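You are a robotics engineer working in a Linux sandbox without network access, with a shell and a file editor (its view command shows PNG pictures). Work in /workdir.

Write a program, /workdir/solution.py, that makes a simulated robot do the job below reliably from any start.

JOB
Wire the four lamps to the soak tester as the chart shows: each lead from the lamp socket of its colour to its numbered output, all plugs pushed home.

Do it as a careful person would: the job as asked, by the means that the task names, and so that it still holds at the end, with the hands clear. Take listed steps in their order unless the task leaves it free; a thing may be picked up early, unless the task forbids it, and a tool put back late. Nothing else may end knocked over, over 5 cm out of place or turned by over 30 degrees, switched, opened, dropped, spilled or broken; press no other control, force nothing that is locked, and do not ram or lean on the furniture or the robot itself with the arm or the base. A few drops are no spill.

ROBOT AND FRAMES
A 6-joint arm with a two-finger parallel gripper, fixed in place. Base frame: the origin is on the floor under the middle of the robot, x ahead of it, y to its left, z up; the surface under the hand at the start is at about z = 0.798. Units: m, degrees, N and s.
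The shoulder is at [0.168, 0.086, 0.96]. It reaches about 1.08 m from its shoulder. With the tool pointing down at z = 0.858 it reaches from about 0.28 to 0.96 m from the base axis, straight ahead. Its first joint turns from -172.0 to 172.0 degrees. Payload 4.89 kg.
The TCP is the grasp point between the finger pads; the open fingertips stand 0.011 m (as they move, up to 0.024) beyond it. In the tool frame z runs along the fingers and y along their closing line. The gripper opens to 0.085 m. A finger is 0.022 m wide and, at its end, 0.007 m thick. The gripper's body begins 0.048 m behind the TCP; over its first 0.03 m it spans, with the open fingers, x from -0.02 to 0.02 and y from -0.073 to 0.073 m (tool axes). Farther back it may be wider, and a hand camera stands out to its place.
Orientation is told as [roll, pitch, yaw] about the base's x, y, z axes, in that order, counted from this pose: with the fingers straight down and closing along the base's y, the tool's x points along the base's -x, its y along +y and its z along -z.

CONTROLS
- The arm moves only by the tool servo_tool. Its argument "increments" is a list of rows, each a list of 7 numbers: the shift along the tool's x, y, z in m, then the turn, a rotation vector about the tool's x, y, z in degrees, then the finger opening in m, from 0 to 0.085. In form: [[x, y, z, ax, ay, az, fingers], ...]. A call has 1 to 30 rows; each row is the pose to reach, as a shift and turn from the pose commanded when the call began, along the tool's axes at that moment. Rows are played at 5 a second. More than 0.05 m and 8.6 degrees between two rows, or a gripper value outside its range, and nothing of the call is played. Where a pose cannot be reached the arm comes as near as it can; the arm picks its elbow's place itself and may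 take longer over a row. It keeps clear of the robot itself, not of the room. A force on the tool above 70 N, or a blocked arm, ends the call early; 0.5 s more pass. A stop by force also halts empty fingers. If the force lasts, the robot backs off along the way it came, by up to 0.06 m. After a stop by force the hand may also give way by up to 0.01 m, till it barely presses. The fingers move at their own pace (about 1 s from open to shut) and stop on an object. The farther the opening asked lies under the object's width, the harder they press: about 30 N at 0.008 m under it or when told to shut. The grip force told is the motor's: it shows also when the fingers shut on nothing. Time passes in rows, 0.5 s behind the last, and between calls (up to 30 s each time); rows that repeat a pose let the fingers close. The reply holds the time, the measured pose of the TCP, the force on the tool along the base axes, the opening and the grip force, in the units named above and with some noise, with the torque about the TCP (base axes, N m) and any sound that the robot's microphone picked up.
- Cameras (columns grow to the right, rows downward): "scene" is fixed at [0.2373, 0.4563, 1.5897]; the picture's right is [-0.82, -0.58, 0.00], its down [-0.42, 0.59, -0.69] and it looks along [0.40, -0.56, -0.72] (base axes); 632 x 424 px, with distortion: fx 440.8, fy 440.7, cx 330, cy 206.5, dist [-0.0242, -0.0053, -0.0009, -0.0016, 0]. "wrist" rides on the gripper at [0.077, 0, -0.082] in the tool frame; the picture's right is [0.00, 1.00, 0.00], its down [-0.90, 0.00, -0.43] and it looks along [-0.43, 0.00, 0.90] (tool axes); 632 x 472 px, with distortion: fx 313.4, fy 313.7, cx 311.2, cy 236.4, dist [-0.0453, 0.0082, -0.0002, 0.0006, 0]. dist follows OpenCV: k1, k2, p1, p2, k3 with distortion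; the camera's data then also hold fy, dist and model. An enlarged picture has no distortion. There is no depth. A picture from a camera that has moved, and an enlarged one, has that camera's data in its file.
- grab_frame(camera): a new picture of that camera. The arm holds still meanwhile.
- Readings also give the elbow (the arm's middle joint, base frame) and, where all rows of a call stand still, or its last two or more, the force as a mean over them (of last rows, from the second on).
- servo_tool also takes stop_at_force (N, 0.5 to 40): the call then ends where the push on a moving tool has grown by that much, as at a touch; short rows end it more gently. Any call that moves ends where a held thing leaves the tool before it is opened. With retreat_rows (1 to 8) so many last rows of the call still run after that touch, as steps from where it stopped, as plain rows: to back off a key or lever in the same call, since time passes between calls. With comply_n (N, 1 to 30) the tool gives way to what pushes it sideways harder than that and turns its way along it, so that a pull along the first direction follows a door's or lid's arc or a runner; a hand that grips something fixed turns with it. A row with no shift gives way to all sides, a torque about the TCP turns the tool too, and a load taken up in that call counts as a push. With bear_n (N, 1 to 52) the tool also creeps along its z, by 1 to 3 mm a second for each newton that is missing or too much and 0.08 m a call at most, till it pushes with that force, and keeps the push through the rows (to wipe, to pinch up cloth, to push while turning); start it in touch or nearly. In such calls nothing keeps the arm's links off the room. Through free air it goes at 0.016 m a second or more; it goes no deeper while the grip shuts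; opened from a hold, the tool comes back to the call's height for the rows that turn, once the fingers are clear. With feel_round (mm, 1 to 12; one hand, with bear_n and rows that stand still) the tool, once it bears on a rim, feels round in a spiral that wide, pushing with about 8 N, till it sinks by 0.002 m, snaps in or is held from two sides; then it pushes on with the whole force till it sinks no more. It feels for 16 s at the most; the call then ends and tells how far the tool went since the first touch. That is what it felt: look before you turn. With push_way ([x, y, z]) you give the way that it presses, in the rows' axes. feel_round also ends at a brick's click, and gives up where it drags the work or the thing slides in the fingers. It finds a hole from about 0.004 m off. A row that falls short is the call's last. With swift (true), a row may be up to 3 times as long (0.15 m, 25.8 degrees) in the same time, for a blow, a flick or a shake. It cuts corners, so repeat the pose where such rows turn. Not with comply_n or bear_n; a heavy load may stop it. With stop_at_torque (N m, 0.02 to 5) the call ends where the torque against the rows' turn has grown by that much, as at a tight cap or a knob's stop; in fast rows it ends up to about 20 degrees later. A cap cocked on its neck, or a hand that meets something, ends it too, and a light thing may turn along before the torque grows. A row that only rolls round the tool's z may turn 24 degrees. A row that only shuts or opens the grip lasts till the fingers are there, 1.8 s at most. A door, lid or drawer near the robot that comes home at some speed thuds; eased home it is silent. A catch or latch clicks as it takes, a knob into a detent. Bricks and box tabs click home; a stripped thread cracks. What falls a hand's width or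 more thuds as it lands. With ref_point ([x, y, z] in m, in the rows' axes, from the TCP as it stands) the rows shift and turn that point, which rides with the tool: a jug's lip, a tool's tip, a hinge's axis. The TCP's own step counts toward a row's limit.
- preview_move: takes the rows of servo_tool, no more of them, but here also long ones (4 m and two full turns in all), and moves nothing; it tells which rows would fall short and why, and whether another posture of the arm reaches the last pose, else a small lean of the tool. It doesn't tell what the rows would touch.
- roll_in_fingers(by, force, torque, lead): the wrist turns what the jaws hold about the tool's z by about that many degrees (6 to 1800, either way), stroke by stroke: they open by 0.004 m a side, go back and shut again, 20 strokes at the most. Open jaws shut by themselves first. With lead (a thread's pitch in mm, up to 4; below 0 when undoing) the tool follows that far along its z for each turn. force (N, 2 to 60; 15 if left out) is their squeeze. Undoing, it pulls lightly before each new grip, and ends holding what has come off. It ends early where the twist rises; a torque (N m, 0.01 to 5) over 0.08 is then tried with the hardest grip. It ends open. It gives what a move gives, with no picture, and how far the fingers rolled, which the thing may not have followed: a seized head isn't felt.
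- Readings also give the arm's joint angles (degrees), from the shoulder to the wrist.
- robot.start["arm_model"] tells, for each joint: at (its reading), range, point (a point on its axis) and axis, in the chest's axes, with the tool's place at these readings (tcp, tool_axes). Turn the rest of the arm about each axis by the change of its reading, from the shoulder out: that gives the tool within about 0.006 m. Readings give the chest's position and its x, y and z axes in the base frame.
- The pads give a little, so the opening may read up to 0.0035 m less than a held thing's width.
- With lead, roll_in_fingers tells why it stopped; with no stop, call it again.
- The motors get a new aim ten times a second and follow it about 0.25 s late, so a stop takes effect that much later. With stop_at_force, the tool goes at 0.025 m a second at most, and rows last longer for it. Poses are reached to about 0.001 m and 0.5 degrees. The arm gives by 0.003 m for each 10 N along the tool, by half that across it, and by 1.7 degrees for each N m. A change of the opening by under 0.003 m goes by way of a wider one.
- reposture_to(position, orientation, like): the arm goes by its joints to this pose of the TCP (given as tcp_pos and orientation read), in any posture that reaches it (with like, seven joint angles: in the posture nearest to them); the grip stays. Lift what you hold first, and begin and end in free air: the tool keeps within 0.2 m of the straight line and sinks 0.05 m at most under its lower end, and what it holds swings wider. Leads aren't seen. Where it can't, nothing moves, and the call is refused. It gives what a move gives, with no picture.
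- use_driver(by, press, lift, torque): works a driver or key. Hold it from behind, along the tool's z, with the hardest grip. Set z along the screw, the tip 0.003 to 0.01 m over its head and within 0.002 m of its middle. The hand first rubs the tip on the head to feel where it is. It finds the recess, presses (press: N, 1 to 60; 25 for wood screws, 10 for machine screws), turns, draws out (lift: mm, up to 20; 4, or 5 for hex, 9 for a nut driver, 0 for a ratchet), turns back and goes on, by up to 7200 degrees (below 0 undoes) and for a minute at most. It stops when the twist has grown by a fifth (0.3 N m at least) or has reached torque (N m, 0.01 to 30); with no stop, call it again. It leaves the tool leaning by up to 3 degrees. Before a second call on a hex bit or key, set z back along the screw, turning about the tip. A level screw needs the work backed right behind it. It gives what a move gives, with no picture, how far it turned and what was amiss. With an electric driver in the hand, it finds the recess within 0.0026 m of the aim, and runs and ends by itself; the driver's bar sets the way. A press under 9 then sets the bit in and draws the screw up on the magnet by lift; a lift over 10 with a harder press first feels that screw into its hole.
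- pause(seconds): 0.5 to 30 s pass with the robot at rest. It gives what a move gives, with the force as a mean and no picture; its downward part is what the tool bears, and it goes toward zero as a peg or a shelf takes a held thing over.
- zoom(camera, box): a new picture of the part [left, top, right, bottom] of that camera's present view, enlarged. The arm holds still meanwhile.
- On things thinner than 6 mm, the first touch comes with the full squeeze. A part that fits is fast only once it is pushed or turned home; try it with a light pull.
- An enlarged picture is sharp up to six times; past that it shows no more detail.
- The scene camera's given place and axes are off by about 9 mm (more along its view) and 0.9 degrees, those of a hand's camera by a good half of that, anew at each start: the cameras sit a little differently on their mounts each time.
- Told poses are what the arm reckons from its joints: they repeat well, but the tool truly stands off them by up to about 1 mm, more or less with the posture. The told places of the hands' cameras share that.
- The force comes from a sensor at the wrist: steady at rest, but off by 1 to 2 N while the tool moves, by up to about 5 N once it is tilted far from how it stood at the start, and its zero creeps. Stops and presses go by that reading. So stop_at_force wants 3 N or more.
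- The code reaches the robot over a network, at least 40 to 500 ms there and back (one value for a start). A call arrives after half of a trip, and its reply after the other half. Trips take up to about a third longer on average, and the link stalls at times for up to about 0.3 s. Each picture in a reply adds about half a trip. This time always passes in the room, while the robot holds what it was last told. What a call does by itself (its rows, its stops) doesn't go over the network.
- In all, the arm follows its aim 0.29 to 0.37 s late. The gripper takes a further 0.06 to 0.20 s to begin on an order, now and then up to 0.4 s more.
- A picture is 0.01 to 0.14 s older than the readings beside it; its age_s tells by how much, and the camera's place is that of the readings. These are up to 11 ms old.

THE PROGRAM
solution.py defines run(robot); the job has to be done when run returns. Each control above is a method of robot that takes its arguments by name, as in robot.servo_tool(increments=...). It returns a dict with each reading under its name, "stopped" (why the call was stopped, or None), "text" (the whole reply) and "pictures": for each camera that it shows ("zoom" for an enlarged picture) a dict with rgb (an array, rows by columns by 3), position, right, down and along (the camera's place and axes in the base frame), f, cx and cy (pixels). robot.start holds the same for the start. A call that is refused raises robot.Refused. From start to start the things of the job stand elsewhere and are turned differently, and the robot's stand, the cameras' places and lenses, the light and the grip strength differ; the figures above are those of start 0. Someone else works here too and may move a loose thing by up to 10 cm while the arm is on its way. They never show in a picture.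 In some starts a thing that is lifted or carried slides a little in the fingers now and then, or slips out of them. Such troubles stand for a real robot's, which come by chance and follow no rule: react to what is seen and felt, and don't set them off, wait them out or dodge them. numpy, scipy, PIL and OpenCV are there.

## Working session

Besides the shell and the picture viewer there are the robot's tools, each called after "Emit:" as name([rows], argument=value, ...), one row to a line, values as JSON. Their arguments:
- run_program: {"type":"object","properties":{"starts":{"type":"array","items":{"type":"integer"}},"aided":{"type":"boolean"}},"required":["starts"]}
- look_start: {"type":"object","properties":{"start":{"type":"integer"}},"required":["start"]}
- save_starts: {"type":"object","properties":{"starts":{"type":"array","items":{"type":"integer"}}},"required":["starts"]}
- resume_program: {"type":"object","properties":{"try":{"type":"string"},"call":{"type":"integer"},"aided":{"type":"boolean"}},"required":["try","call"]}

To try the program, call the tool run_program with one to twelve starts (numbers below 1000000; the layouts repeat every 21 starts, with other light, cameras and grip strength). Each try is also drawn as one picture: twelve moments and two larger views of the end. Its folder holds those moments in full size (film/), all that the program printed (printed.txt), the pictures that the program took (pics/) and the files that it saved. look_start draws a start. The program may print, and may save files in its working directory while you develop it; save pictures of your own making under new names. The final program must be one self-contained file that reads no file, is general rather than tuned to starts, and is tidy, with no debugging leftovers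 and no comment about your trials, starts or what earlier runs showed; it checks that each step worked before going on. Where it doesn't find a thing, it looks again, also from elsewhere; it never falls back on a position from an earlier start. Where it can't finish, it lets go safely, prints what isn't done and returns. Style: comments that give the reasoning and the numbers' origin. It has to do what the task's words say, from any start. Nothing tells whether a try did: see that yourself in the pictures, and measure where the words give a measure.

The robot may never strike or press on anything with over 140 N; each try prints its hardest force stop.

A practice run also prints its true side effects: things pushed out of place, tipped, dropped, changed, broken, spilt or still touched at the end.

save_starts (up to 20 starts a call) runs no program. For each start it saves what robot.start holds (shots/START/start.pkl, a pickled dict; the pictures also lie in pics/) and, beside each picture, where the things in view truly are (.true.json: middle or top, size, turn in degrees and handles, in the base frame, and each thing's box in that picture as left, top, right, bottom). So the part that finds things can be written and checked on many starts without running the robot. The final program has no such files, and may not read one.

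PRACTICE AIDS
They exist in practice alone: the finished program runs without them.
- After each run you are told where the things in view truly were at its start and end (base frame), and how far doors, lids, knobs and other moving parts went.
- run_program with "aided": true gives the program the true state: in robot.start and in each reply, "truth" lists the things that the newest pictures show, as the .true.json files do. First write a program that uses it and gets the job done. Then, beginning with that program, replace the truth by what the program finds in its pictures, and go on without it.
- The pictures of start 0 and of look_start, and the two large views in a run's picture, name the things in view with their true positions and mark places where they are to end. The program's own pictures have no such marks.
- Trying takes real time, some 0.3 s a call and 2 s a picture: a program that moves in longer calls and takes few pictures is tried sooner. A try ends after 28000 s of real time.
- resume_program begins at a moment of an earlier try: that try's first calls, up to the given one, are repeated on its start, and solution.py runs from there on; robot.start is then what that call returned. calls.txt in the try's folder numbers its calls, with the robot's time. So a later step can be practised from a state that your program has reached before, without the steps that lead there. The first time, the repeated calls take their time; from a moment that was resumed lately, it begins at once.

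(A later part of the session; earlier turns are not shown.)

Emit:
run_program(starts=[25,26,28,31,32,37,42,45,54,58,59,30], aided=true)

```text
start 25: the program ran to its end; ended at 919 s after 486 calls; force stops 0; side effects: none; picture: runs/036_start25/film.png
truly, at the start (base frame, m): orange test lead middle [0.49, 0.128, 0.743]; orange plug middle [0.343, 0.128, 0.747], turned -89.0 degrees; orange plug middle [0.637, 0.13, 0.747], turned -87.0 degrees; blue test lead middle [0.578, -0.465, 0.743]; blue plug middle [0.432, -0.478, 0.747], turned -85.0 degrees; orange test lead middle [0.606, 0.139, 0.743]; orange plug middle [0.463, 0.151, 0.747], turned -94.0 degrees; orange plug middle [0.749, 0.127, 0.747], turned -95.0 degrees; blue test lead middle [0.495, -0.488, 0.743]; blue plug middle [0.352, -0.496, 0.747], turned -86.0 degrees; orange test lead middle [0.551, 0.193, 0.743]; orange plug middle [0.405, 0.213, 0.747], turned -98.0 degrees; orange plug middle [0.696, 0.172, 0.747], turned -98.0 degrees; blue test lead middle [0.55, -0.555, 0.743]; blue plug middle [0.403, -0.553, 0.747], turned -91.0 degrees; blue plug middle [0.696, -0.556, 0.747], turned -91.0 degrees
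truly, at the end (base frame, m): orange test lead middle [0.585, -0.191, 0.875]; orange plug middle [0.624, -0.129, 0.814], turned -157.0 degrees; orange plug middle [0.545, -0.19, 0.808], turned 55.0 degrees; blue test lead middle [0.568, -0.193, 0.867]; blue plug middle [0.544, -0.13, 0.808], turned -125.0 degrees; blue plug middle [0.625, -0.19, 0.814], turned 36.0 degrees; orange test lead middle [0.577, -0.378, 0.855]; orange plug middle [0.625, -0.37, 0.814], turned -158.0 degrees; orange plug middle [0.545, -0.31, 0.808], turned 89.0 degrees; blue test lead middle [0.588, -0.003, 0.88]; blue plug middle [0.545, -0.01, 0.808], turned -92.0 degrees; blue plug middle [0.624, 0.051, 0.814], turned 16.0 degrees; orange test lead middle [0.575, -0.036, 0.854]; orange plug middle [0.625, -0.07, 0.814], turned -152.0 degrees; orange plug middle [0.545, 0.05, 0.808], turned 79.0 degrees; blue test lead middle [0.586, -0.315, 0.864]
All eight leads are plugged in as the chart shows.

start 26: the program ran to its end; ended at 1029 s after 546 calls; force stops 0; side effects: none; picture: runs/036_start26/film.png
truly, at the start (base frame, m): orange test lead middle [0.658, 0.092, 0.743]; orange plug middle [0.511, 0.086, 0.747], turned -88.0 degrees; orange plug middle [0.804, 0.095, 0.747], turned -88.0 degrees; blue test lead middle [0.64, -0.515, 0.743]; blue plug middle [0.494, -0.51, 0.747], turned -91.0 degrees; blue plug middle [0.787, -0.517, 0.747], turned -91.0 degrees; orange test lead middle [0.724, 0.126, 0.743]; orange plug middle [0.581, 0.132, 0.747], turned -92.0 degrees; orange plug middle [0.868, 0.122, 0.747], turned -92.0 degrees; blue test lead middle [0.657, -0.551, 0.743]; blue plug middle [0.513, -0.55, 0.747], turned -90.0 degrees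; blue plug middle [0.801, -0.55, 0.747], turned -90.0 degrees; orange test lead middle [0.696, 0.178, 0.743]; orange plug middle [0.549, 0.167, 0.747], turned -86.0 degrees; orange plug middle [0.842, 0.188, 0.747], turned -86.0 degrees; blue test lead middle [0.732, -0.626, 0.743]
truly, at the end (base frame, m): orange test lead middle [0.73, -0.431, 0.848]; orange plug middle [0.775, -0.42, 0.813], turned -140.0 degrees; orange plug middle [0.695, -0.36, 0.808], turned 69.0 degrees; blue test lead middle [0.722, -0.048, 0.882]; blue plug middle [0.696, -0.06, 0.809], turned -131.0 degrees; blue plug middle [0.775, 0.0, 0.813], turned -3.0 degrees; orange test lead middle [0.742, -0.238, 0.878]; orange plug middle [0.775, -0.18, 0.813], turned -149.0 degrees; orange plug middle [0.696, -0.24, 0.809], turned 80.0 degrees; blue test lead middle [0.723, -0.367, 0.86]; blue plug middle [0.695, -0.3, 0.808], turned -126.0 degrees; blue plug middle [0.775, -0.36, 0.813], turned 38.0 degrees; orange test lead middle [0.726, -0.086, 0.853]; orange plug middle [0.775, -0.12, 0.813], turned -162.0 degrees; orange plug middle [0.696, 0.0, 0.809], turned 87.0 degrees; blue test lead middle [0.754, -0.377, 0.875]
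All eight leads are plugged in as the chart shows.

start 28: the program ran to its end; ended at 915 s after 472 calls; force stops 0; side effects: none; picture: runs/036_start28/film.png
truly, at the start (base frame, m): orange test lead middle [0.618, 0.202, 0.743]; orange plug middle [0.473, 0.179, 0.747], turned -81.0 degrees; orange plug middle [0.763, 0.228, 0.747], turned -80.0 degrees; blue test lead middle [0.647, -0.418, 0.743]; blue plug middle [0.501, -0.404, 0.747], turned -95.0 degrees; blue plug middle [0.793, -0.431, 0.747], turned -95.0 degrees; orange test lead middle [0.662, 0.203, 0.744]; orange plug middle [0.525, 0.246, 0.747], turned -110.0 degrees; orange plug middle [0.803, 0.173, 0.747], turned -100.0 degrees; blue test lead middle [0.555, -0.44, 0.743]; blue plug middle [0.411, -0.44, 0.747], turned -89.0 degrees; blue plug middle [0.698, -0.437, 0.747], turned -89.0 degrees; orange test lead middle [0.53, 0.226, 0.743]; orange plug middle [0.392, 0.177, 0.747], turned -71.0 degrees; orange plug middle [0.669, 0.275, 0.747], turned -71.0 degrees; blue test lead middle [0.538, -0.502, 0.743]
truly, at the end (base frame, m): orange test lead middle [0.64, -0.138, 0.879]; orange plug middle [0.675, -0.08, 0.813], turned -150.0 degrees; orange plug middle [0.595, -0.14, 0.808], turned 62.0 degrees; blue test lead middle [0.645, -0.281, 0.875]; blue plug middle [0.595, -0.32, 0.808], turned -132.0 degrees; blue plug middle [0.675, -0.2, 0.813], turned 38.0 degrees; orange test lead middle [0.623, 0.013, 0.852]; orange plug middle [0.675, -0.02, 0.813], turned -144.0 degrees; orange plug middle [0.595, 0.1, 0.808], turned 73.0 degrees; blue test lead middle [0.629, -0.146, 0.864]; blue plug middle [0.595, -0.08, 0.808], turned -105.0 degrees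; blue plug middle [0.675, -0.14, 0.813], turned 31.0 degrees; orange test lead middle [0.637, -0.325, 0.857]; orange plug middle [0.675, -0.32, 0.813], turned -138.0 degrees; orange plug middle [0.595, -0.26, 0.808], turned 89.0 degrees; blue test lead middle [0.633, -0.266, 0.862]
All eight leads are plugged in as the chart shows.

start 31: the program ran to its end; ended at 976 s after 504 calls; force stops 0; side effects: none; picture: runs/036_start31/film.png
truly, at the start (base frame, m): orange test lead middle [0.299, 0.405, 0.743]; orange plug middle [0.194, 0.302, 0.747], turned -46.0 degrees; orange plug middle [0.405, 0.506, 0.747], turned -46.0 degrees; blue test lead middle [0.722, 0.002, 0.743]; blue plug middle [0.622, -0.106, 0.747], turned -42.0 degrees; blue plug middle [0.82, 0.11, 0.747], turned -42.0 degrees; orange test lead middle [0.339, 0.508, 0.744]; orange plug middle [0.229, 0.416, 0.747], turned -48.0 degrees; orange plug middle [0.458, 0.589, 0.747], turned -56.0 degrees; blue test lead middle [0.729, -0.047, 0.743]; blue plug middle [0.63, -0.15, 0.747], turned -44.0 degrees; blue plug middle [0.828, 0.058, 0.747], turned -44.0 degrees; orange test lead middle [0.235, 0.468, 0.743]; orange plug middle [0.156, 0.345, 0.747], turned -30.0 degrees; orange plug middle [0.321, 0.586, 0.747], turned -35.0 degrees; blue test lead middle [0.787, -0.064, 0.743]
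truly, at the end (base frame, m): orange test lead middle [0.514, 0.347, 0.865]; orange plug middle [0.484, 0.4, 0.813], turned -109.0 degrees; orange plug middle [0.47, 0.3, 0.808], turned -163.0 degrees; blue test lead middle [0.686, 0.151, 0.876]; blue plug middle [0.682, 0.088, 0.808], turned -92.0 degrees; blue plug middle [0.653, 0.23, 0.814], turned 72.0 degrees; orange test lead middle [0.71, 0.107, 0.851]; orange plug middle [0.739, 0.145, 0.814], turned -100.0 degrees; orange plug middle [0.64, 0.131, 0.808], turned 160.0 degrees; blue test lead middle [0.665, 0.149, 0.864]; blue plug middle [0.597, 0.173, 0.808], turned -65.0 degrees; blue plug middle [0.696, 0.188, 0.814], turned 84.0 degrees; orange test lead middle [0.596, 0.268, 0.863]; orange plug middle [0.569, 0.315, 0.813], turned -97.0 degrees; orange plug middle [0.555, 0.216, 0.808], turned 177.0 degrees; blue test lead middle [0.588, 0.242, 0.86]
All eight leads are plugged in as the chart shows.

start 32: the program ran to its end; ended at 986 s after 529 calls; force stops 0; side effects: none; picture: runs/036_start32/film.png
truly, at the start (base frame, m): orange test lead middle [0.608, 0.073, 0.743]; orange plug middle [0.461, 0.075, 0.747], turned -91.0 degrees; orange plug middle [0.755, 0.07, 0.747], turned -91.0 degrees; blue test lead middle [0.711, -0.487, 0.743]; blue plug middle [0.565, -0.492, 0.747], turned -88.0 degrees; blue plug middle [0.858, -0.48, 0.747], turned -88.0 degrees; orange test lead middle [0.736, 0.146, 0.743]; orange plug middle [0.593, 0.141, 0.747], turned -87.0 degrees; orange plug middle [0.88, 0.155, 0.747], turned -85.0 degrees; blue test lead middle [0.687, -0.558, 0.745]; blue plug middle [0.546, -0.536, 0.747], turned -102.0 degrees; blue plug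 middle [0.831, -0.56, 0.747], turned -91.0 degrees; orange test lead middle [0.693, 0.214, 0.744]; orange plug middle [0.548, 0.187, 0.747], turned -82.0 degrees; orange plug middle [0.838, 0.237, 0.747], turned -82.0 degrees; blue test lead middle [0.641, -0.551, 0.743]
truly, at the end (base frame, m): orange test lead middle [0.673, -0.088, 0.855]; orange plug middle [0.725, -0.12, 0.814], turned -142.0 degrees; orange plug middle [0.645, 0.0, 0.808], turned 68.0 degrees; blue test lead middle [0.688, -0.055, 0.88]; blue plug middle [0.645, -0.06, 0.808], turned -118.0 degrees; blue plug middle [0.724, 0.001, 0.814], turned 33.0 degrees; orange test lead middle [0.68, -0.428, 0.849]; orange plug middle [0.725, -0.42, 0.813], turned -157.0 degrees; orange plug middle [0.645, -0.36, 0.808], turned 97.0 degrees; blue test lead middle [0.697, -0.373, 0.873]; blue plug middle [0.645, -0.42, 0.808], turned 146.0 degrees; blue plug middle [0.725, -0.3, 0.813], turned 125.0 degrees; orange test lead middle [0.7, -0.232, 0.88]; orange plug middle [0.725, -0.179, 0.813], turned -123.0 degrees; orange plug middle [0.645, -0.24, 0.808], turned 46.0 degrees; blue test lead middle [0.686, -0.365, 0.862]
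All eight leads are plugged in as the chart shows.

start 37: the program ran to its end; ended at 921 s after 495 calls; force stops 0; side effects: none; picture: runs/036_start37/film.png
truly, at the start (base frame, m): orange test lead middle [0.485, -0.22, 0.743]; orange plug middle [0.388, -0.11, 0.747], turned -137.0 degrees; orange plug middle [0.571, -0.339, 0.747], turned -146.0 degrees; blue test lead middle [0.034, -0.652, 0.746]; blue plug middle [-0.058, -0.54, 0.747], turned -133.0 degrees; blue plug middle [0.078, -0.787, 0.747], turned -172.0 degrees; orange test lead middle [0.557, -0.263, 0.743]; orange plug middle [0.464, -0.154, 0.747], turned -135.0 degrees; orange plug middle [0.639, -0.381, 0.747], turned -149.0 degrees; blue test lead middle [0.145, -0.73, 0.743]; blue plug middle [0.027, -0.65, 0.747], turned -130.0 degrees; blue plug middle [0.272, -0.798, 0.747], turned -115.0 degrees; orange test lead middle [0.561, -0.187, 0.743]; orange plug middle [0.474, -0.069, 0.747], turned -144.0 degrees; orange plug middle [0.648, -0.306, 0.747], turned -144.0 degrees; blue test lead middle [0.059, -0.718, 0.743]
truly, at the end (base frame, m): orange test lead middle [0.176, -0.645, 0.85]; orange plug middle [0.215, -0.669, 0.813], turned 174.0 degrees; orange plug middle [0.202, -0.57, 0.808], turned 14.0 degrees; blue test lead middle [0.458, -0.4, 0.87]; blue plug middle [0.513, -0.371, 0.813], turned 159.0 degrees; blue plug middle [0.414, -0.357, 0.808], turned 88.0 degrees; orange test lead middle [0.319, -0.512, 0.879]; orange plug middle [0.385, -0.499, 0.813], turned 165.0 degrees; orange plug middle [0.286, -0.484, 0.808], turned 22.0 degrees; blue test lead middle [0.304, -0.515, 0.854]; blue plug middle [0.329, -0.442, 0.808], turned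 -142.0 degrees; blue plug middle [0.343, -0.541, 0.813], turned -23.0 degrees; orange test lead middle [0.418, -0.399, 0.851]; orange plug middle [0.428, -0.456, 0.813], turned 172.0 degrees; orange plug middle [0.456, -0.315, 0.808], turned 48.0 degrees; blue test lead middle [0.227, -0.602, 0.864]
All eight leads are plugged in as the chart shows.

start 42: the program ran to its end; ended at 909 s after 472 calls; force stops 0; side effects: none; picture: runs/036_start42/film.png
truly, at the start (base frame, m): orange test lead middle [0.624, 0.036, 0.743]; orange plug middle [0.477, 0.023, 0.747], turned -79.0 degrees; orange plug middle [0.77, 0.027, 0.747], turned -95.0 degrees; blue test lead middle [0.605, -0.558, 0.743]; blue plug middle [0.458, -0.551, 0.747], turned -93.0 degrees; blue plug middle [0.751, -0.565, 0.747], turned -95.0 degrees; orange test lead middle [0.532, 0.064, 0.743]; orange plug middle [0.388, 0.059, 0.747], turned -87.0 degrees; orange plug middle [0.676, 0.066, 0.747], turned -89.0 degrees; blue test lead middle [0.663, -0.628, 0.743]; blue plug middle [0.52, -0.61, 0.747], turned -97.0 degrees; blue plug middle [0.806, -0.644, 0.747], turned -95.0 degrees; orange test lead middle [0.54, 0.122, 0.743]; orange plug middle [0.394, 0.115, 0.747], turned -88.0 degrees; orange plug middle [0.687, 0.127, 0.747], turned -88.0 degrees; blue test lead middle [0.571, -0.627, 0.745]
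truly, at the end (base frame, m): orange test lead middle [0.628, -0.48, 0.846]; orange plug middle [0.675, -0.47, 0.813], turned -140.0 degrees; orange plug middle [0.595, -0.41, 0.808], turned 75.0 degrees; blue test lead middle [0.627, -0.3, 0.858]; blue plug middle [0.595, -0.23, 0.808], turned -111.0 degrees; blue plug middle [0.675, -0.29, 0.813], turned 23.0 degrees; orange test lead middle [0.637, -0.286, 0.878]; orange plug middle [0.675, -0.23, 0.813], turned -157.0 degrees; orange plug middle [0.595, -0.29, 0.808], turned 60.0 degrees; blue test lead middle [0.627, -0.414, 0.867]; blue plug middle [0.595, -0.35, 0.808], turned -129.0 degrees; blue plug middle [0.675, -0.41, 0.813], turned 39.0 degrees; orange test lead middle [0.627, -0.135, 0.856]; orange plug middle [0.675, -0.17, 0.813], turned -142.0 degrees; orange plug middle [0.594, -0.05, 0.809], turned 87.0 degrees; blue test lead middle [0.649, -0.102, 0.88]
All eight leads are plugged in as the chart shows.

start 45: the program ran to its end; ended at 1014 s after 478 calls; force stops 0; side effects: none; picture: runs/036_start45/film.png
truly, at the start (base frame, m): orange test lead middle [0.499, 0.125, 0.743]; orange plug middle [0.352, 0.119, 0.747], turned -88.0 degrees; orange plug middle [0.645, 0.129, 0.747], turned -88.0 degrees; blue test lead middle [0.509, -0.45, 0.743]; blue plug middle [0.362, -0.452, 0.747], turned -89.0 degrees; blue plug middle [0.656, -0.447, 0.747], turned -89.0 degrees; orange test lead middle [0.517, 0.182, 0.743]; orange plug middle [0.374, 0.192, 0.747], turned -93.0 degrees; orange plug middle [0.661, 0.174, 0.747], turned -93.0 degrees; blue test lead middle [0.507, -0.501, 0.743]; blue plug middle [0.363, -0.5, 0.747], turned -90.0 degrees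; blue plug middle [0.651, -0.5, 0.747], turned -90.0 degrees; orange test lead middle [0.567, 0.256, 0.743]; orange plug middle [0.43, 0.307, 0.747], turned -109.0 degrees; orange plug middle [0.706, 0.214, 0.747], turned -101.0 degrees; blue test lead middle [0.487, -0.549, 0.743]
truly, at the end (base frame, m): orange test lead middle [0.589, -0.067, 0.88]; orange plug middle [0.625, -0.01, 0.813], turned -136.0 degrees; orange plug middle [0.545, -0.07, 0.808], turned 66.0 degrees; blue test lead middle [0.588, -0.007, 0.88]; blue plug middle [0.545, -0.01, 0.808], turned -108.0 degrees; blue plug middle [0.625, 0.05, 0.813], turned 30.0 degrees; orange test lead middle [0.575, -0.376, 0.867]; orange plug middle [0.624, -0.37, 0.814], turned -161.0 degrees; orange plug middle [0.545, -0.311, 0.808], turned 90.0 degrees; blue test lead middle [0.577, -0.316, 0.863]; blue plug middle [0.545, -0.25, 0.808], turned -119.0 degrees; blue plug middle [0.625, -0.31, 0.813], turned 37.0 degrees; orange test lead middle [0.578, -0.036, 0.851]; orange plug middle [0.625, -0.07, 0.813], turned -153.0 degrees; orange plug middle [0.545, 0.05, 0.809], turned 97.0 degrees; blue test lead middle [0.596, -0.324, 0.879]
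All eight leads are plugged in as the chart shows.

start 54: the program ran to its end; ended at 1035 s after 472 calls; force stops 0; side effects: none; picture: runs/036_start54/film.png
truly, at the start (base frame, m): orange test lead middle [0.634, 0.15, 0.743]; orange plug middle [0.489, 0.126, 0.747], turned -81.0 degrees; orange plug middle [0.779, 0.173, 0.747], turned -81.0 degrees; blue test lead middle [0.654, -0.458, 0.743]; blue plug middle [0.509, -0.444, 0.747], turned -100.0 degrees; blue plug middle [0.8, -0.465, 0.747], turned -95.0 degrees; orange test lead middle [0.53, 0.163, 0.743]; orange plug middle [0.387, 0.147, 0.747], turned -83.0 degrees; orange plug middle [0.673, 0.18, 0.747], turned -83.0 degrees; blue test lead middle [0.534, -0.486, 0.743]; blue plug middle [0.392, -0.467, 0.748], turned -99.0 degrees; blue plug middle [0.677, -0.503, 0.748], turned -97.0 degrees; orange test lead middle [0.537, 0.228, 0.743]; orange plug middle [0.391, 0.217, 0.747], turned -86.0 degrees; orange plug middle [0.684, 0.237, 0.747], turned -86.0 degrees; blue test lead middle [0.613, -0.534, 0.743]
truly, at the end (base frame, m): orange test lead middle [0.629, -0.38, 0.846]; orange plug middle [0.675, -0.37, 0.813], turned -140.0 degrees; orange plug middle [0.595, -0.31, 0.808], turned 77.0 degrees; blue test lead middle [0.628, -0.2, 0.854]; blue plug middle [0.675, -0.19, 0.813], turned -158.0 degrees; blue plug middle [0.595, -0.13, 0.808], turned 88.0 degrees; orange test lead middle [0.638, -0.187, 0.878]; orange plug middle [0.675, -0.13, 0.813], turned -150.0 degrees; orange plug middle [0.595, -0.19, 0.808], turned 67.0 degrees; blue test lead middle [0.648, -0.33, 0.873]; blue plug middle [0.595, -0.37, 0.808], turned -108.0 degrees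; blue plug middle [0.675, -0.25, 0.813], turned 30.0 degrees; orange test lead middle [0.628, -0.036, 0.854]; orange plug middle [0.675, -0.07, 0.813], turned -148.0 degrees; orange plug middle [0.595, 0.05, 0.808], turned 90.0 degrees; blue test lead middle [0.635, -0.316, 0.862]
All eight leads are plugged in as the chart shows.

start 58: the program ran to its end; ended at 1154 s after 636 calls; force stops 0; side effects: none; picture: runs/036_start58/film.png
truly, at the start (base frame, m): orange test lead middle [0.485, -0.22, 0.743]; orange plug middle [0.388, -0.11, 0.747], turned -137.0 degrees; orange plug middle [0.571, -0.339, 0.747], turned -146.0 degrees; blue test lead middle [0.034, -0.652, 0.746]; blue plug middle [-0.058, -0.54, 0.747], turned -133.0 degrees; blue plug middle [0.078, -0.787, 0.747], turned -172.0 degrees; orange test lead middle [0.557, -0.263, 0.743]; orange plug middle [0.464, -0.154, 0.747], turned -135.0 degrees; orange plug middle [0.639, -0.381, 0.747], turned -149.0 degrees; blue test lead middle [0.145, -0.73, 0.743]; blue plug middle [0.027, -0.65, 0.747], turned -130.0 degrees; blue plug middle [0.272, -0.798, 0.747], turned -115.0 degrees; orange test lead middle [0.561, -0.187, 0.743]; orange plug middle [0.474, -0.069, 0.747], turned -144.0 degrees; orange plug middle [0.648, -0.306, 0.747], turned -144.0 degrees; blue test lead middle [0.059, -0.718, 0.743]
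truly, at the end (base frame, m): orange test lead middle [0.176, -0.642, 0.858]; orange plug middle [0.216, -0.668, 0.813], turned 172.0 degrees; orange plug middle [0.201, -0.569, 0.808], turned 10.0 degrees; blue test lead middle [0.219, -0.616, 0.874]; blue plug middle [0.159, -0.611, 0.808], turned 152.0 degrees; blue plug middle [0.301, -0.584, 0.813], turned -22.0 degrees; orange test lead middle [0.316, -0.511, 0.877]; orange plug middle [0.385, -0.499, 0.813], turned 158.0 degrees; orange plug middle [0.286, -0.485, 0.809], turned -11.0 degrees; blue test lead middle [0.447, -0.387, 0.879]; blue plug middle [0.414, -0.358, 0.809], turned -142.0 degrees; blue plug middle [0.512, -0.372, 0.814], turned -34.0 degrees; orange test lead middle [0.418, -0.4, 0.855]; orange plug middle [0.428, -0.456, 0.814], turned 169.0 degrees; orange plug middle [0.457, -0.315, 0.809], turned 40.0 degrees; blue test lead middle [0.226, -0.602, 0.863]
All eight leads are plugged in as the chart shows.

start 59: the program ran to its end; ended at 910 s after 476 calls; force stops 0; side effects: none; picture: runs/036_start59/film.png
truly, at the start (base frame, m): orange test lead middle [0.631, 0.233, 0.743]; orange plug middle [0.485, 0.229, 0.747], turned -89.0 degrees; orange plug middle [0.778, 0.236, 0.747], turned -89.0 degrees; blue test lead middle [0.671, -0.338, 0.743]; blue plug middle [0.526, -0.358, 0.747], turned -82.0 degrees; orange test lead middle [0.625, 0.273, 0.743]; orange plug middle [0.481, 0.276, 0.747], turned -91.0 degrees; orange plug middle [0.768, 0.273, 0.747], turned -91.0 degrees; blue test lead middle [0.604, -0.392, 0.743]; blue plug middle [0.461, -0.404, 0.747], turned -85.0 degrees; blue plug middle [0.747, -0.377, 0.747], turned -85.0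 degrees; orange test lead middle [0.582, 0.33, 0.743]; orange plug middle [0.436, 0.318, 0.747], turned -86.0 degrees; orange plug middle [0.728, 0.34, 0.747], turned -86.0 degrees; blue test lead middle [0.582, -0.444, 0.743]; blue plug middle [0.435, -0.442, 0.747], turned -90.0 degrees
truly, at the end (base frame, m): orange test lead middle [0.69, -0.088, 0.88]; orange plug middle [0.725, -0.03, 0.813], turned -141.0 degrees; orange plug middle [0.646, -0.09, 0.809], turned 58.0 degrees; blue test lead middle [0.692, 0.093, 0.88]; blue plug middle [0.725, 0.15, 0.813], turned -167.0 degrees; blue plug middle [0.646, 0.09, 0.809], turned 93.0 degrees; orange test lead middle [0.677, -0.279, 0.848]; orange plug middle [0.725, -0.27, 0.813], turned -158.0 degrees; orange plug middle [0.646, -0.21, 0.809], turned 86.0 degrees; blue test lead middle [0.677, -0.217, 0.861]; blue plug middle [0.645, -0.15, 0.809], turned -118.0 degrees; blue plug middle [0.725, -0.211, 0.813], turned 37.0 degrees; orange test lead middle [0.678, 0.063, 0.854]; orange plug middle [0.725, 0.029, 0.814], turned -157.0 degrees; orange plug middle [0.646, 0.15, 0.809], turned 96.0 degrees; blue test lead middle [0.704, -0.226, 0.875]
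All eight leads are plugged in as the chart shows.

start 30: the program ran to its end; ended at 865 s after 500 calls; force stops 0; side effects: none; picture: runs/036_start30/film.png
truly, at the start (base frame, m): orange test lead middle [0.558, -0.279, 0.743]; orange plug middle [0.455, -0.175, 0.747], turned -136.0 degrees; orange plug middle [0.66, -0.385, 0.747], turned -136.0 degrees; blue test lead middle [0.133, -0.709, 0.743]; blue plug middle [0.026, -0.609, 0.747], turned -133.0 degrees; blue plug middle [0.241, -0.809, 0.747], turned -133.0 degrees; orange test lead middle [0.589, -0.254, 0.743]; orange plug middle [0.491, -0.149, 0.747], turned -137.0 degrees; orange plug middle [0.689, -0.358, 0.747], turned -137.0 degrees; blue test lead middle [0.179, -0.797, 0.743]; blue plug middle [0.082, -0.69, 0.747], turned -137.0 degrees; blue plug middle [0.277, -0.902, 0.747], turned -137.0 degrees; orange test lead middle [0.708, -0.315, 0.743]; orange plug middle [0.613, -0.202, 0.747], turned -140.0 degrees; orange plug middle [0.801, -0.428, 0.747], turned -140.0 degrees; blue test lead middle [0.105, -0.795, 0.743]
truly, at the end (base frame, m): orange test lead middle [0.247, -0.714, 0.858]; orange plug middle [0.286, -0.739, 0.813], turned 174.0 degrees; orange plug middle [0.272, -0.641, 0.809], turned 36.0 degrees; blue test lead middle [0.519, -0.459, 0.88]; blue plug middle [0.485, -0.428, 0.809], turned -145.0 degrees; blue plug middle [0.583, -0.442, 0.813], turned -24.0 degrees; orange test lead middle [0.39, -0.581, 0.879]; orange plug middle [0.456, -0.569, 0.813], turned 155.0 degrees; orange plug middle [0.357, -0.555, 0.808], turned 25.0 degrees; blue test lead middle [0.293, -0.688, 0.874]; blue plug middle [0.23, -0.682, 0.809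], turned -175.0 degrees; blue plug middle [0.371, -0.654, 0.813], turned -7.0 degrees; orange test lead middle [0.486, -0.505, 0.88]; orange plug middle [0.541, -0.484, 0.813], turned 166.0 degrees; orange plug middle [0.443, -0.471, 0.809], turned 36.0 degrees; blue test lead middle [0.291, -0.671, 0.855]
All eight leads are plugged in as the chart shows.
```

```bash
cd /workdir; cat tmp/l3.py; python3 tmp/l3.py 036; cat dev/sum.sh
```

```text
exec(open('tmp/l2.py').read().split("if __name__")[0])
for fresh in (True,False):
  for va in sorted({r['var'] for r in rows}):
    for name,f in (('near',lambda r:r['pick'][1][0]<0),('far',lambda r:r['pick'][1][0]>0)) if fresh else (('',lambda r:True),):
      for par in (1,0):
        R=[r for r in rows if r['fresh']==fresh and r['var']==va and f(r) and r['s']%2==par]
        if not R: continue
        lamp=lambda r:[.18,.06,-.06,-.18][(r['s']-8)//2]
        G=[r for r in R if r['ok'] and r['res'] is not None]
        hd=[(np.degrees(np.arctan2(r['pin'][1],r['pin'][0]))%360)-180 for r in G]
        pos=lambda r:r['true'] if r['true'] is not None else r['res']
        F=''.join('?' if pos(r) is None else '+' if pos(r)[1]>lamp(r) else '-' for r in R if not r['ok'])
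        q=lambda v:np.round(np.percentile(v,[15,50,85])).astype(int) if len(v) else ''
        print('fresh' if fresh else 're   ',va,name,'odd ' if par else 'even','n',len(R),'fails',''.join(sorted(F)),'pin',q(hd),'x',q([r['res'][0]*1e3 for r in G]),'y',q([(r['res'][1]-lamp(r))*1e3 for r in G]))
fresh h-124b0 near odd  n 6 fails  pin [-44 -42 -38] x [-123 -118 -114] y [-16 -13  -3]
fresh h-124b0 near even n 4 fails  pin [-27 -20 -13] x [-123 -120 -116] y [-4 -1  4]
fresh h-124b0 far odd  n 3 fails  pin [-38 -36 -34] x [-124 -122 -121] y [2 5 8]
fresh h-124b0 far even n 7 fails + pin [-27 -20 -13] x [-138 -126 -116] y [-6 -1  6]
fresh h-124b25 near odd  n 7 fails ? pin [-48 -43 -41] x [-120 -111 -102] y [-13  -9   3]
fresh h-124b25 near even n 4 fails  pin [-28 -20 -15] x [-125 -120 -110] y [-3  1  3]
fresh h-124b25 far odd  n 2 fails  pin [-39 -38 -36] x [-133 -127 -121] y [3 3 3]
fresh h-124b25 far even n 9 fails  pin [-27 -23 -18] x [-135 -133 -118] y [-5  0  3]
fresh h-139b0 near odd  n 11 fails  pin [-43 -42 -39] x [-125 -111 -106] y [-23 -17  -4]
fresh h-139b0 near even n 4 fails - pin [-14 -14 -13] x [-126 -113 -112] y [-3 -2 -1]
fresh h-139b0 far odd  n 4 fails  pin [-41 -38 -35] x [-127 -124 -119] y [-5  0  3]
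fresh h-139b0 far even n 7 fails  pin [-27 -20 -15] x [-132 -122 -113] y [-4 -2  4]
fresh h-139b25 near odd  n 12 fails  pin [-47 -44 -41] x [-119 -112 -109] y [-22 -13  -7]
fresh h-139b25 near even n 4 fails  pin [-15 -13 -11] x [-133 -122 -115] y [-3 -1  2]
fresh h-139b25 far odd  n 4 fails  pin [-39 -38 -31] x [-137 -122 -116] y [-6 -3 -2]
fresh h-139b25 far even n 9 fails  pin [-26 -21 -20] x [-130 -127 -114] y [-3  0  3]
re    re  odd  n 1 fails  pin [-41 -41 -41] x [-101 -101 -101] y [-22 -22 -22]
re    re  even n 3 fails - pin [-16 -15 -14] x [-140 -136 -133] y [-5 -2  1]
#!/bin/bash
for d in /workdir/runs/$1_*; do echo "== ${d##*/}"; grep -E "PRINT|REACH|STOP|recentre|verdict|heard:.*(pop|thud)|> (press_home|unplug|set_down|lay_out|move_by_cord|fetch_from_lamps)" $d/log.txt | awk '/cannot be gripped/{printf "%s relay%s ", $1, $6; skip=2; nl=1; next} skip>0 && /unplug|heard: pop/{skip--; next} /verdict 0 set\(\) set\(\) set\(\)|All eight/{next} {if(nl) print ""; nl=0; print} END{if(nl) print ""}' | sed -E 's/: the force on the tool changed.*//; s/ +/ /g' | cut -c1-170; done
```

```bash
cd /workdir; grep -H "PRINT" runs/036_*/log.txt | grep -v "All eight" | cut -c1-170; grep -h "\] hoist" runs/036_*/log.txt | cut -d']' -f2 | awk '{print $2,$3,$4}' | sort | uniq -c
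```

```text
runs/036_start26/log.txt:[284s c149 p28] PRINT Output 6: the plug sits badly in the fingers.
runs/036_start26/log.txt:[704s c358 p58] PRINT Output 3: the free end cannot be gripped where it lies.
runs/036_start31/log.txt:[91s c47 p11] PRINT Output 8: the free end cannot be gripped where it lies.
runs/036_start32/log.txt:[849s c444 p70] PRINT Output 1: the fingers landed on something.
runs/036_start37/log.txt:[256s c142 p26] PRINT Output 6: the fingers shut to 0.0 mm, which is no plug.
runs/036_start58/log.txt:[461s c249 p40] PRINT Output 5: the free end cannot be gripped where it lies.
runs/036_start58/log.txt:[531s c284 p44] PRINT Output 5: the free end cannot be gripped where it lies.
      2 -0.04 1 -0.06
      1 -0.04 1 -0.12
      2 -0.04 1 0.0
      1 -0.04 1 0.004
      1 -0.04 1 0.021
      1 -0.04 1 0.03
      4 -0.09 0 0.0
      1 -0.09 0 0.026
      1 -0.09 0.6 0.12
      1 -0.09 0.8 -0.013
      1 -0.09 0.8 -0.027
      1 -0.09 0.8 0.0
      2 -0.09 1 -0.004
      1 -0.09 1 -0.007
      3 -0.09 1 -0.018
      1 -0.09 1 -0.025
      1 -0.09 1 -0.042
      1 -0.09 1 -0.049
      1 -0.09 1 -0.05
      5 -0.09 1 -0.06
      1 -0.09 1 -0.12
     50 -0.09 1 0.0
      1 -0.09 1 0.013
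      1 -0.09 1 0.022
      1 -0.09 1 0.024
      2 -0.09 1 0.026
      2 -0.09 1 0.06
      1 0.02 1 -0.06
      1 0.02 1 -0.12
      1 0.02 1 -0.18
      2 0.02 1 0.0
      1 0.02 1 0.002
      1 0.02 1 0.004
      2 0.08 1 -0.12
      1 0.08 1 0.0
      1 0.08 1 0.019
      1 0.08 1 0.023
```

```bash
cd /workdir; dev/sum.sh 036; echo; awk -F'[][ s]+' '$2>=235 && $2<=345' runs/036_start26/log.txt | cut -c1-200
```

```text
== 036_start25
== 036_start26
[284s c149 p28] PRINT Output 6: the plug sits badly in the fingers.
[286s c150 p28] > lay_out
[316s c157 p28] STOP stopped in row 6
[704s relay3: 
== 036_start28
== 036_start30
== 036_start31
[91s relay8: 
== 036_start32
[414s c207 p35] SOUND heard: pop
[430s c219 p37] SOUND heard: pop
[445s c231 p38] > press_home 12
[849s c444 p70] STOP stopped in row 6
[849s c444 p70] PRINT Output 1: the fingers landed on something.
== 036_start37
[256s c142 p26] PRINT Output 6: the fingers shut to 0.0 mm, which is no plug.
== 036_start42
== 036_start45
[888s c413 p68] STOP stopped in row 7
== 036_start54
== 036_start58
[303s c155 p28] SOUND heard: pop
[317s c165 p29] SOUND heard: pop
[331s c177 p30] > press_home 13
[461s relay5: [531s relay5: 
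[695s c363 p55] recentre [-0.152 -2.019 -0.038] [0.223 0.013 0.041]
[862s c459 p70] SOUND heard: pop
[1058s c556 p85] SOUND heard: pop
[1072s c566 p86] SOUND heard: pop
== 036_start59

[235s c131 p24] pick sees Plug(c=[ 0.093 -0.307 -0.049] pin=[ 0.973 -0.022  0.231] s=0.61) ['TRUE c=[ 0.091 -0.306 -0.049] yaw=179 tilt=90']
[235s c131 p24] > take Grip(c=[ 0.093 -0.306 -0.049] pin=[0.912 0.319 0.257] cost=4.9 held=[-5.427 -0.    24.43 ] 40)
[241s c134 p24] closed 0.015 [0.25 1.31 1.92]
[241s c134 p24] > lay 13 0
[241s c134 p24] VARIANT h-124b0 False
[241s c135 p24] hoist -0.09 1 -0.004 32 -0.13
[264s c138 p24] laying 0 -124 [ 0.321 -0.556 -0.766]
[271s c140 p25] < hanging [-0.055  0.009 -0.217]
[279s c143 p25] > plug_in 13
[281s c145 p26] held: slide -1.0 depth -2.8 y -0.0 tilt -19.2
[283s c147 p27] held: slide -5.3 depth 4.9 y -0.1 tilt -6.7
[284s c149 p28] held: slide -5.2 depth 3.7 y 0.2 tilt -4.7
[284s c149 p28] PRINT Output 6: the plug sits badly in the fingers.
[286s c150 p28] > lay_out
[286s c151 p28] hoist -0.09 1 0.0 0 -0.09
[316s c157 p28] STOP stopped in row 6: the force on the tool changed by as much as was asked; the commanded pose now lies on the row's line, as far along as the tool got
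[322s c163 p29] table [('Plug(c=[-0.142 -0.328 -0.049] pin=[-0.995 -0.096  0.   ] s=0.00)', 0.5), ('Plug(c=[ 0.129 -0.33  -0.049] pin=[0.85  0.526 0.   ] s=0.00)', 3.3), ('Plug(c=[-0.109 -0.416 -0.049
[322s c163 p29] > pick Grip(c=[ 0.186 -0.42  -0.049] pin=[ 0.999 -0.038  0.   ] cost=0.0 held=[-3.129  0.    22.501] 40) 13
[328s c166 p30] pick sees Plug(c=[ 0.184 -0.419 -0.049] pin=[ 1.    -0.021  0.   ] s=1.00) []
[328s c166 p30] > take Grip(c=[ 0.184 -0.419 -0.049] pin=[ 1.    -0.021  0.   ] cost=0.0 held=[-3.129  0.    22.501] 40)
[333s c169 p30] closed 0.015 [0.33 0.77 2.28]
[333s c169 p30] > lay 13 1
[333s c169 p30] VARIANT h-139b0 True
[333s c170 p30] hoist -0.09 1 0.0 10 -0.05
```

```bash
cd /workdir; awk -F'[][ s]+' '$2>=820 && $2<=890' runs/036_start32/log.txt | cut -c1-220; echo; awk -F'[][ s]+' '$2>=235 && $2<=280' runs/036_start37/log.txt | cut -c1-220
```

```text
[820s c424 p66] > plug_in 2
[822s c426 p67] held: slide -1.0 depth -1.8 y 1.1 tilt 0.6
[824s c428 p68] held: slide 0.1 depth 0.1 y 1.2 tilt -1.1
[824s c428 p68] ring [0.596 0.244]
[827s c430 p68] push 4.5 [-0.311 -0.43  -2.83 ] [ 0.52 -3.43  5.05]
[829s c431 p68] push 7.0 [-0.484 -0.231 -3.962] [ 0.41 -3.09  7.68]
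[830s c432 p68] SOUND heard: snap
[830s c432 p68] push 15.5 [-0.295  0.068 -9.359] [ 0.32 -2.75 13.98]
[832s c433 p68] push 10.4 [-0.312  0.07  -9.33 ] [ 1.65 -3.75  3.43]
[835s c436 p68] > wire 8
[839s c439 p69] table [('Plug(c=[ 0.215 -0.269 -0.048] pin=[0.977 0.211 0.021] s=0.00)', 6.0), ('Plug(c=[-0.081 -0.282 -0.049] pin=[-0.991  0.131  0.   ] s=0.00)', 2.1)]
[839s c439 p69] > pick Grip(c=[-0.081 -0.282 -0.049] pin=[-0.991  0.131  0.   ] cost=2.1 held=[-2.086 -0.    22.855] 46) 8
[845s c442 p70] pick sees Plug(c=[-0.08  -0.282 -0.049] pin=[-0.999 -0.044  0.   ] s=0.80) ['TRUE c=[-0.08  -0.283 -0.048] yaw=2 tilt=90']
[845s c442 p70] > take Grip(c=[-0.08  -0.281 -0.049] pin=[-0.991  0.13   0.   ] cost=2.1 held=[-2.086  0.    22.855] 46)
[849s c444 p70] STOP stopped in row 6: the force on the tool changed by as much as was asked; the commanded pose now lies on the row's line, as far along as the tool got
[849s c444 p70] PRINT Output 1: the fingers landed on something.
[857s c451 p71] table [('Plug(c=[ 0.215 -0.269 -0.048] pin=[0.977 0.212 0.021] s=0.00)', 5.3), ('Plug(c=[-0.081 -0.282 -0.049] pin=[-0.992  0.123  0.   ] s=0.00)', 2.1)]
[857s c451 p71] > pick Grip(c=[ 0.215 -0.269 -0.048] pin=[0.977 0.212 0.021] cost=5.3 held=[-3.523  0.    25.164] 49) 8
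[863s c454 p72] pick sees Plug(c=[ 0.214 -0.27  -0.049] pin=[0.999 0.045 0.   ] s=0.88) ['TRUE c=[ 0.213 -0.27  -0.048] yaw=2 tilt=90']
[863s c454 p72] > take Grip(c=[ 0.213 -0.267 -0.048] pin=[0.843 0.534 0.061] cost=6.0 held=[-5.427  0.    24.43 ] 40)
[869s c457 p72] closed 0.0152 [ 0.14 -2.21  0.94]
[869s c457 p72] > lay 8 1
[869s c457 p72] VARIANT h-139b0 False
[869s c458 p72] hoist -0.09 1 -0.042 27 0.01

[236s c128 p23] table [('Plug(c=[ 0.212 -0.26  -0.049] pin=[0.771 0.637 0.   ] s=0.00)', 3.1), ('Plug(c=[-0.068 -0.331 -0.049] pin=[-0.994 -0.105  0.   ] s=0.00)', 0.0), ('Plug(c=[-0.232 -0.348 -0.049] pin=[-0.944  0.329
[236s c128 p23] > pick Grip(c=[ 0.052 -0.431 -0.049] pin=[ 0.989 -0.145  0.   ] cost=0.0 held=[-3.129  0.    22.501] 40) 13
[242s c131 p24] pick sees Plug(c=[ 0.04  -0.43  -0.018] pin=[ 0.754 -0.098 -0.649] s=0.62) ['TRUE c=[ 0.051 -0.43  -0.047] yaw=169 tilt=90']
[245s c134 p25] pick sees Plug(c=[ 0.05  -0.43  -0.049] pin=[ 0.983 -0.184  0.   ] s=0.58) []
[248s c137 p26] pick sees Plug(c=[ 0.042 -0.427 -0.024] pin=[ 0.785 -0.181 -0.593] s=0.63) ['TRUE c=[ 0.051 -0.43  -0.047] yaw=169 tilt=90']
[251s c139 p26] > take Grip(c=[ 0.042 -0.427 -0.024] pin=[ 0.785 -0.181 -0.593] cost=0.0 held=[-3.129  0.    22.501] 40)
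[256s c142 p26] closed 0.0 [ 0.44 -0.82 -0.06]
[256s c142 p26] PRINT Output 6: the fingers shut to 0.0 mm, which is no plug.
[265s c149 p27] table [('Plug(c=[ 0.212 -0.26  -0.049] pin=[0.773 0.635 0.   ] s=0.00)', 3.1), ('Plug(c=[-0.068 -0.331 -0.049] pin=[-0.995 -0.098  0.   ] s=0.00)', 0.0), ('Plug(c=[-0.232 -0.348 -0.049] pin=[-0.943  0.332
[265s c149 p27] > pick Grip(c=[ 0.228 -0.437 -0.049] pin=[1.    0.028 0.   ] cost=0.0 held=[-3.129  0.    22.501] 40) 13
[271s c152 p28] pick sees Plug(c=[ 0.226 -0.438 -0.049] pin=[1.    0.031 0.   ] s=1.00) []
[271s c152 p28] > take Grip(c=[ 0.226 -0.438 -0.049] pin=[1.    0.031 0.   ] cost=0.0 held=[-3.129  0.    22.501] 40)
[276s c155 p28] closed 0.0147 [ 1.63 -1.78 -0.3 ]
[276s c155 p28] > lay 13 1
[276s c155 p28] VARIANT h-139b25 False
[276s c156 p28] hoist -0.09 1 0.06 38 -0.01
```

```bash
cd /workdir; awk -F'[][ s]+' '$2>=395 && $2<=470' runs/036_start32/log.txt | cut -c1-200; echo; awk -F'[][ s]+' '$2>=285 && $2<=350' runs/036_start58/log.txt | cut -c1-200;  echo; awk -F'[][ s]+' '$2>=1040 && $2<=1160' runs/036_start58/log.txt | cut -c1-200
```

```text
[402s c199 p34] > plug_in 12
[403s c201 p35] held: slide -1.7 depth 0.6 y 0.9 tilt -2.6
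[403s c201 p35] ring [1.517 0.332]
[407s c203 p35] push 4.5 [ 0.14  -0.263 -2.558] [ 0.92 -1.16  3.87]
[408s c204 p35] push 7.0 [-0.055 -0.144 -3.628] [-0.69 -0.64  7.54]
[410s c205 p35] SOUND heard: snap
[410s c205 p35] push 15.5 [ 0.543  0.033 -8.135] [-0.86 -1.11 13.61]
[412s c206 p35] push 9.1 [ 0.563  0.003 -8.159] [ 1.28 -3.47  1.78]
[414s c207 p35] SOUND heard: pop
[417s c211 p36] held: slide 0.3 depth 0.3 y 0.8 tilt -7.0
[419s c213 p37] held: slide -0.3 depth 0.2 y 1.1 tilt -0.5
[419s c213 p37] ring [0.376 0.471]
[422s c215 p37] push 4.5 [-0.528 -0.029 -2.414] [-1.63 -0.55  4.75]
[424s c216 p37] push 7.0 [-0.581 -0.153 -3.07 ] [-2.27 -0.55  7.63]
[426s c217 p37] SOUND heard: snap
[426s c217 p37] push 15.5 [-0.711  0.005 -8.279] [-3.19  0.02 14.76]
[428s c218 p37] push 9.3 [-0.907 -0.003 -8.292] [-0.92 -0.62  4.29]
[430s c219 p37] SOUND heard: pop
[433s c223 p38] held: slide -0.1 depth -0.0 y 1.0 tilt -1.6
[433s c223 p38] ring [0.38  0.492]
[436s c225 p38] push 4.5 [-0.255 -0.038 -2.5  ] [-1.29 -0.33  5.15]
[438s c226 p38] push 7.0 [-0.073  0.049 -3.456] [-1.86 -0.35  8.04]
[440s c227 p38] SOUND heard: snap
[440s c227 p38] push 15.5 [-0.291  0.256 -8.166] [-3.18 -0.01 15.17]
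[441s c228 p38] push 9.2 [-0.419  0.248 -8.156] [-1.06 -0.9   4.34]
[445s c231 p38] > press_home 12
[448s c233 p38] > take Grip(c=[ 0.08  -0.03   0.022] pin=[ 0.  0. -1.] cost=0.0 held=[-3.129  0.    22.501] 40)
[453s c236 p38] closed 0.0152 [-0.5  -1.51 -0.34]
[455s c237 p38] push 18.0 [ 0.256 -0.477 -6.149] [-3.88 -0.7  21.44]
[457s c238 p38] push 7.1 [-0.267 -0.578 -6.112] [ 0.01 -1.78  2.47]
[463s c244 p39] top []
[468s c247 p40] side Plug(c=[-0.118 -0.061  0.019] pin=[-0.954  0.3    0.002] s=0.85)
[468s c247 p40] > pick Grip(c=[-0.118 -0.061  0.019] pin=[-0.954  0.3    0.002] cost=0.0 held=[-3.129  0.    22.501] 40) 3 [. .]

[289s c145 p26] > plug_in 13
[291s c147 p27] held: slide -1.1 depth -10.0 y 1.2 tilt -23.9
[293s c149 p28] held: slide -0.6 depth 0.2 y 1.9 tilt -1.9
[293s c149 p28] ring [0.945 0.381]
[296s c151 p28] push 4.5 [-0.293 -0.15  -1.739] [-0.51  1.53  6.42]
[298s c152 p28] push 7.0 [-0.403 -0.325 -2.495] [-0.28  2.03  9.53]
[299s c153 p28] SOUND heard: snap
[299s c153 p28] push 15.5 [-0.4    0.189 -7.226] [-0.26  3.9  16.17]
[301s c154 p28] push 8.2 [-0.418  0.21  -7.217] [-0.51 -0.01  3.01]
[303s c155 p28] SOUND heard: pop
[306s c159 p29] held: slide 0.4 depth 0.7 y 1.6 tilt 0.4
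[306s c159 p29] ring [0.972 0.395]
[310s c161 p29] push 4.5 [-0.466 -0.234 -2.002] [-0.45  1.63  5.72]
[311s c162 p29] push 7.0 [-0.293 -0.208 -2.981] [-0.72  1.75  8.51]
[313s c163 p29] SOUND heard: snap
[313s c163 p29] push 15.5 [-0.351 -0.018 -7.692] [-1.24  4.04 16.65]
[315s c164 p29] push 8.7 [-0.345 -0.015 -7.681] [-0.44 -0.15  2.68]
[317s c165 p29] SOUND heard: pop
[320s c169 p30] held: slide 0.0 depth 0.6 y 1.6 tilt 0.7
[320s c169 p30] ring [0.977 0.424]
[323s c171 p30] push 4.5 [-0.3   -0.079 -1.728] [-0.32  1.37  5.41]
[325s c172 p30] push 7.0 [-0.152  0.044 -2.506] [-0.16  2.23  8.57]
[326s c173 p30] SOUND heard: snap
[326s c173 p30] push 15.5 [-0.131 -0.056 -7.818] [-0.9   4.41 16.28]
[328s c174 p30] push 8.8 [-0.125  0.005 -7.804] [-0.33 -0.3   2.67]
[331s c177 p30] > press_home 13
[334s c179 p30] > take Grip(c=[ 0.08  -0.09   0.022] pin=[ 0.  0. -1.] cost=0.0 held=[-3.129  0.    22.501] 40)
[338s c182 p30] closed 0.0149 [-0.32 -1.34 -0.48]
[340s c183 p30] push 18.0 [ 0.312 -0.946 -6.415] [-4.92  1.43 22.56]
[342s c184 p30] push 7.4 [ 0.042 -0.695 -6.282] [-4.36 -1.93  1.09]
[349s c190 p31] top ['TRUE c=[-0.147 -0.063  0.021] yaw=143 tilt=77']

[1044s c546 p83] > plug_in 8
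[1046s c548 p84] held: slide -0.1 depth 2.1 y 0.6 tilt -1.6
[1048s c550 p85] held: slide -1.2 depth 0.8 y 0.8 tilt -2.9
[1048s c550 p85] ring [ 0.144 -0.433]
[1051s c552 p85] push 4.5 [ 0.078 -0.674 -1.701] [-1.12  0.33  5.44]
[1052s c553 p85] push 7.0 [ 0.16  -0.474 -2.778] [-1.53  0.92  7.96]
[1054s c554 p85] SOUND heard: snap
[1054s c554 p85] push 15.5 [ 0.02  -0.141 -7.706] [-2.04  3.88 16.46]
[1056s c555 p85] push 8.7 [-0.002 -0.136 -7.624] [1.04 2.37 2.15]
[1058s c556 p85] SOUND heard: pop
[1061s c560 p86] held: slide 0.2 depth 1.2 y 0.8 tilt -2.8
[1061s c560 p86] ring [-0.152 -0.583]
[1065s c562 p86] push 4.5 [ 0.264 -0.048 -1.335] [-1.37  0.69  5.69]
[1066s c563 p86] push 7.0 [ 0.005 -0.321 -3.012] [-1.67  0.84  8.35]
[1068s c564 p86] SOUND heard: snap
[1068s c564 p86] push 15.5 [-0.124 -0.148 -7.964] [-1.98  3.82 15.99]
[1070s c565 p86] push 9.0 [-0.107 -0.258 -7.881] [1.21 2.28 2.71]
[1072s c566 p86] SOUND heard: pop
[1075s c570 p87] held: slide 1.0 depth 0.6 y 1.0 tilt 0.5
[1075s c570 p87] ring [-0.14  -0.561]
[1078s c572 p87] push 4.5 [-0.078 -0.023 -2.163] [-0.77  0.79  4.51]
[1080s c573 p87] push 7.0 [ 0.122 -0.076 -3.44 ] [-1.36  0.92  6.49]
[1081s c574 p87] SOUND heard: snap
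[1081s c574 p87] push 15.5 [-0.041  0.168 -8.892] [-1.49  3.06 13.67]
[1083s c575 p87] push 9.9 [-0.095  0.109 -8.886] [1.17 0.74 1.71]
[1090s c581 p88] top ['TRUE c=[-0.124  0.173  0.019] yaw=151 tilt=87']
[1094s c584 p89] side Plug(c=[-0.124  0.174  0.02 ] pin=[-0.876  0.479 -0.052] s=0.87)
[1094s c584 p89] > pick Grip(c=[-0.124  0.174  0.02 ] pin=[-0.876  0.479 -0.052] cost=0.0 held=[-3.129  0.    22.501] 40) 1 [. .]
[1100s c587 p90] pick sees Plug(c=[-0.124  0.174  0.019] pin=[-0.876  0.479 -0.053] s=0.83) ['TRUE c=[-0.124  0.173  0.019] yaw=151 tilt=87']
[1100s c587 p90] > take Grip(c=[-0.124  0.174  0.019] pin=[-0.876  0.479 -0.053] cost=0.0 held=[-3.129 -0.    22.501] 40)
[1105s c590 p90] closed 0.0149 [ 1.31 -0.01  1.34]
[1110s c594 p90] > plug_in 1
[1112s c596 p91] held: slide 0.1 depth -0.6 y 1.0 tilt 1.9
[1112s c596 p91] ring [-0.202 -0.24 ]
[1116s c598 p91] push 4.5 [-0.147 -0.294 -2.728] [-0.77 -2.2   2.11]
[1117s c599 p91] push 7.0 [-0.156 -0.153 -4.069] [-0.56 -2.08  4.99]
[1119s c600 p91] SOUND heard: snap
[1119s c600 p91] push 15.5 [-0.315 -0.195 -9.251] [-1.13 -0.85 11.11]
[1120s c601 p91] push 10.3 [-0.421 -0.223 -9.287] [-3.27 -1.24 -0.87]
[1124s c604 p91] > inspect
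[1126s c607 p92] inspect 0 45 0.18 {0: {'high'}}
[1128s c610 p93] inspect 0 45 0.06 {10: {None}}
[1130s c613 p94] inspect 0 45 -0.06 {13: {None}}
[1133s c616 p95] inspect 0 45 -0.18 {15: {None}}
[1136s c619 p96] inspect -30 42 0.18 {0: {'high'}}
[1139s c622 p97] inspect -30 42 0.06 {}
[1141s c625 p98] inspect -30 42 -0.06 {}
[1144s c628 p99] inspect -30 42 -0.18 {15: {None}}
[1147s c631 p100] inspect 30 42 0.18 {}
[1150s c634 p101] inspect 30 42 -0.18 {}
[1150s c634 p101] verdict 0 set() set() set()
[1154s c636 p101] PRINT All eight leads are plugged in as the chart shows.
[1154s c636 p101] END real 2010
```

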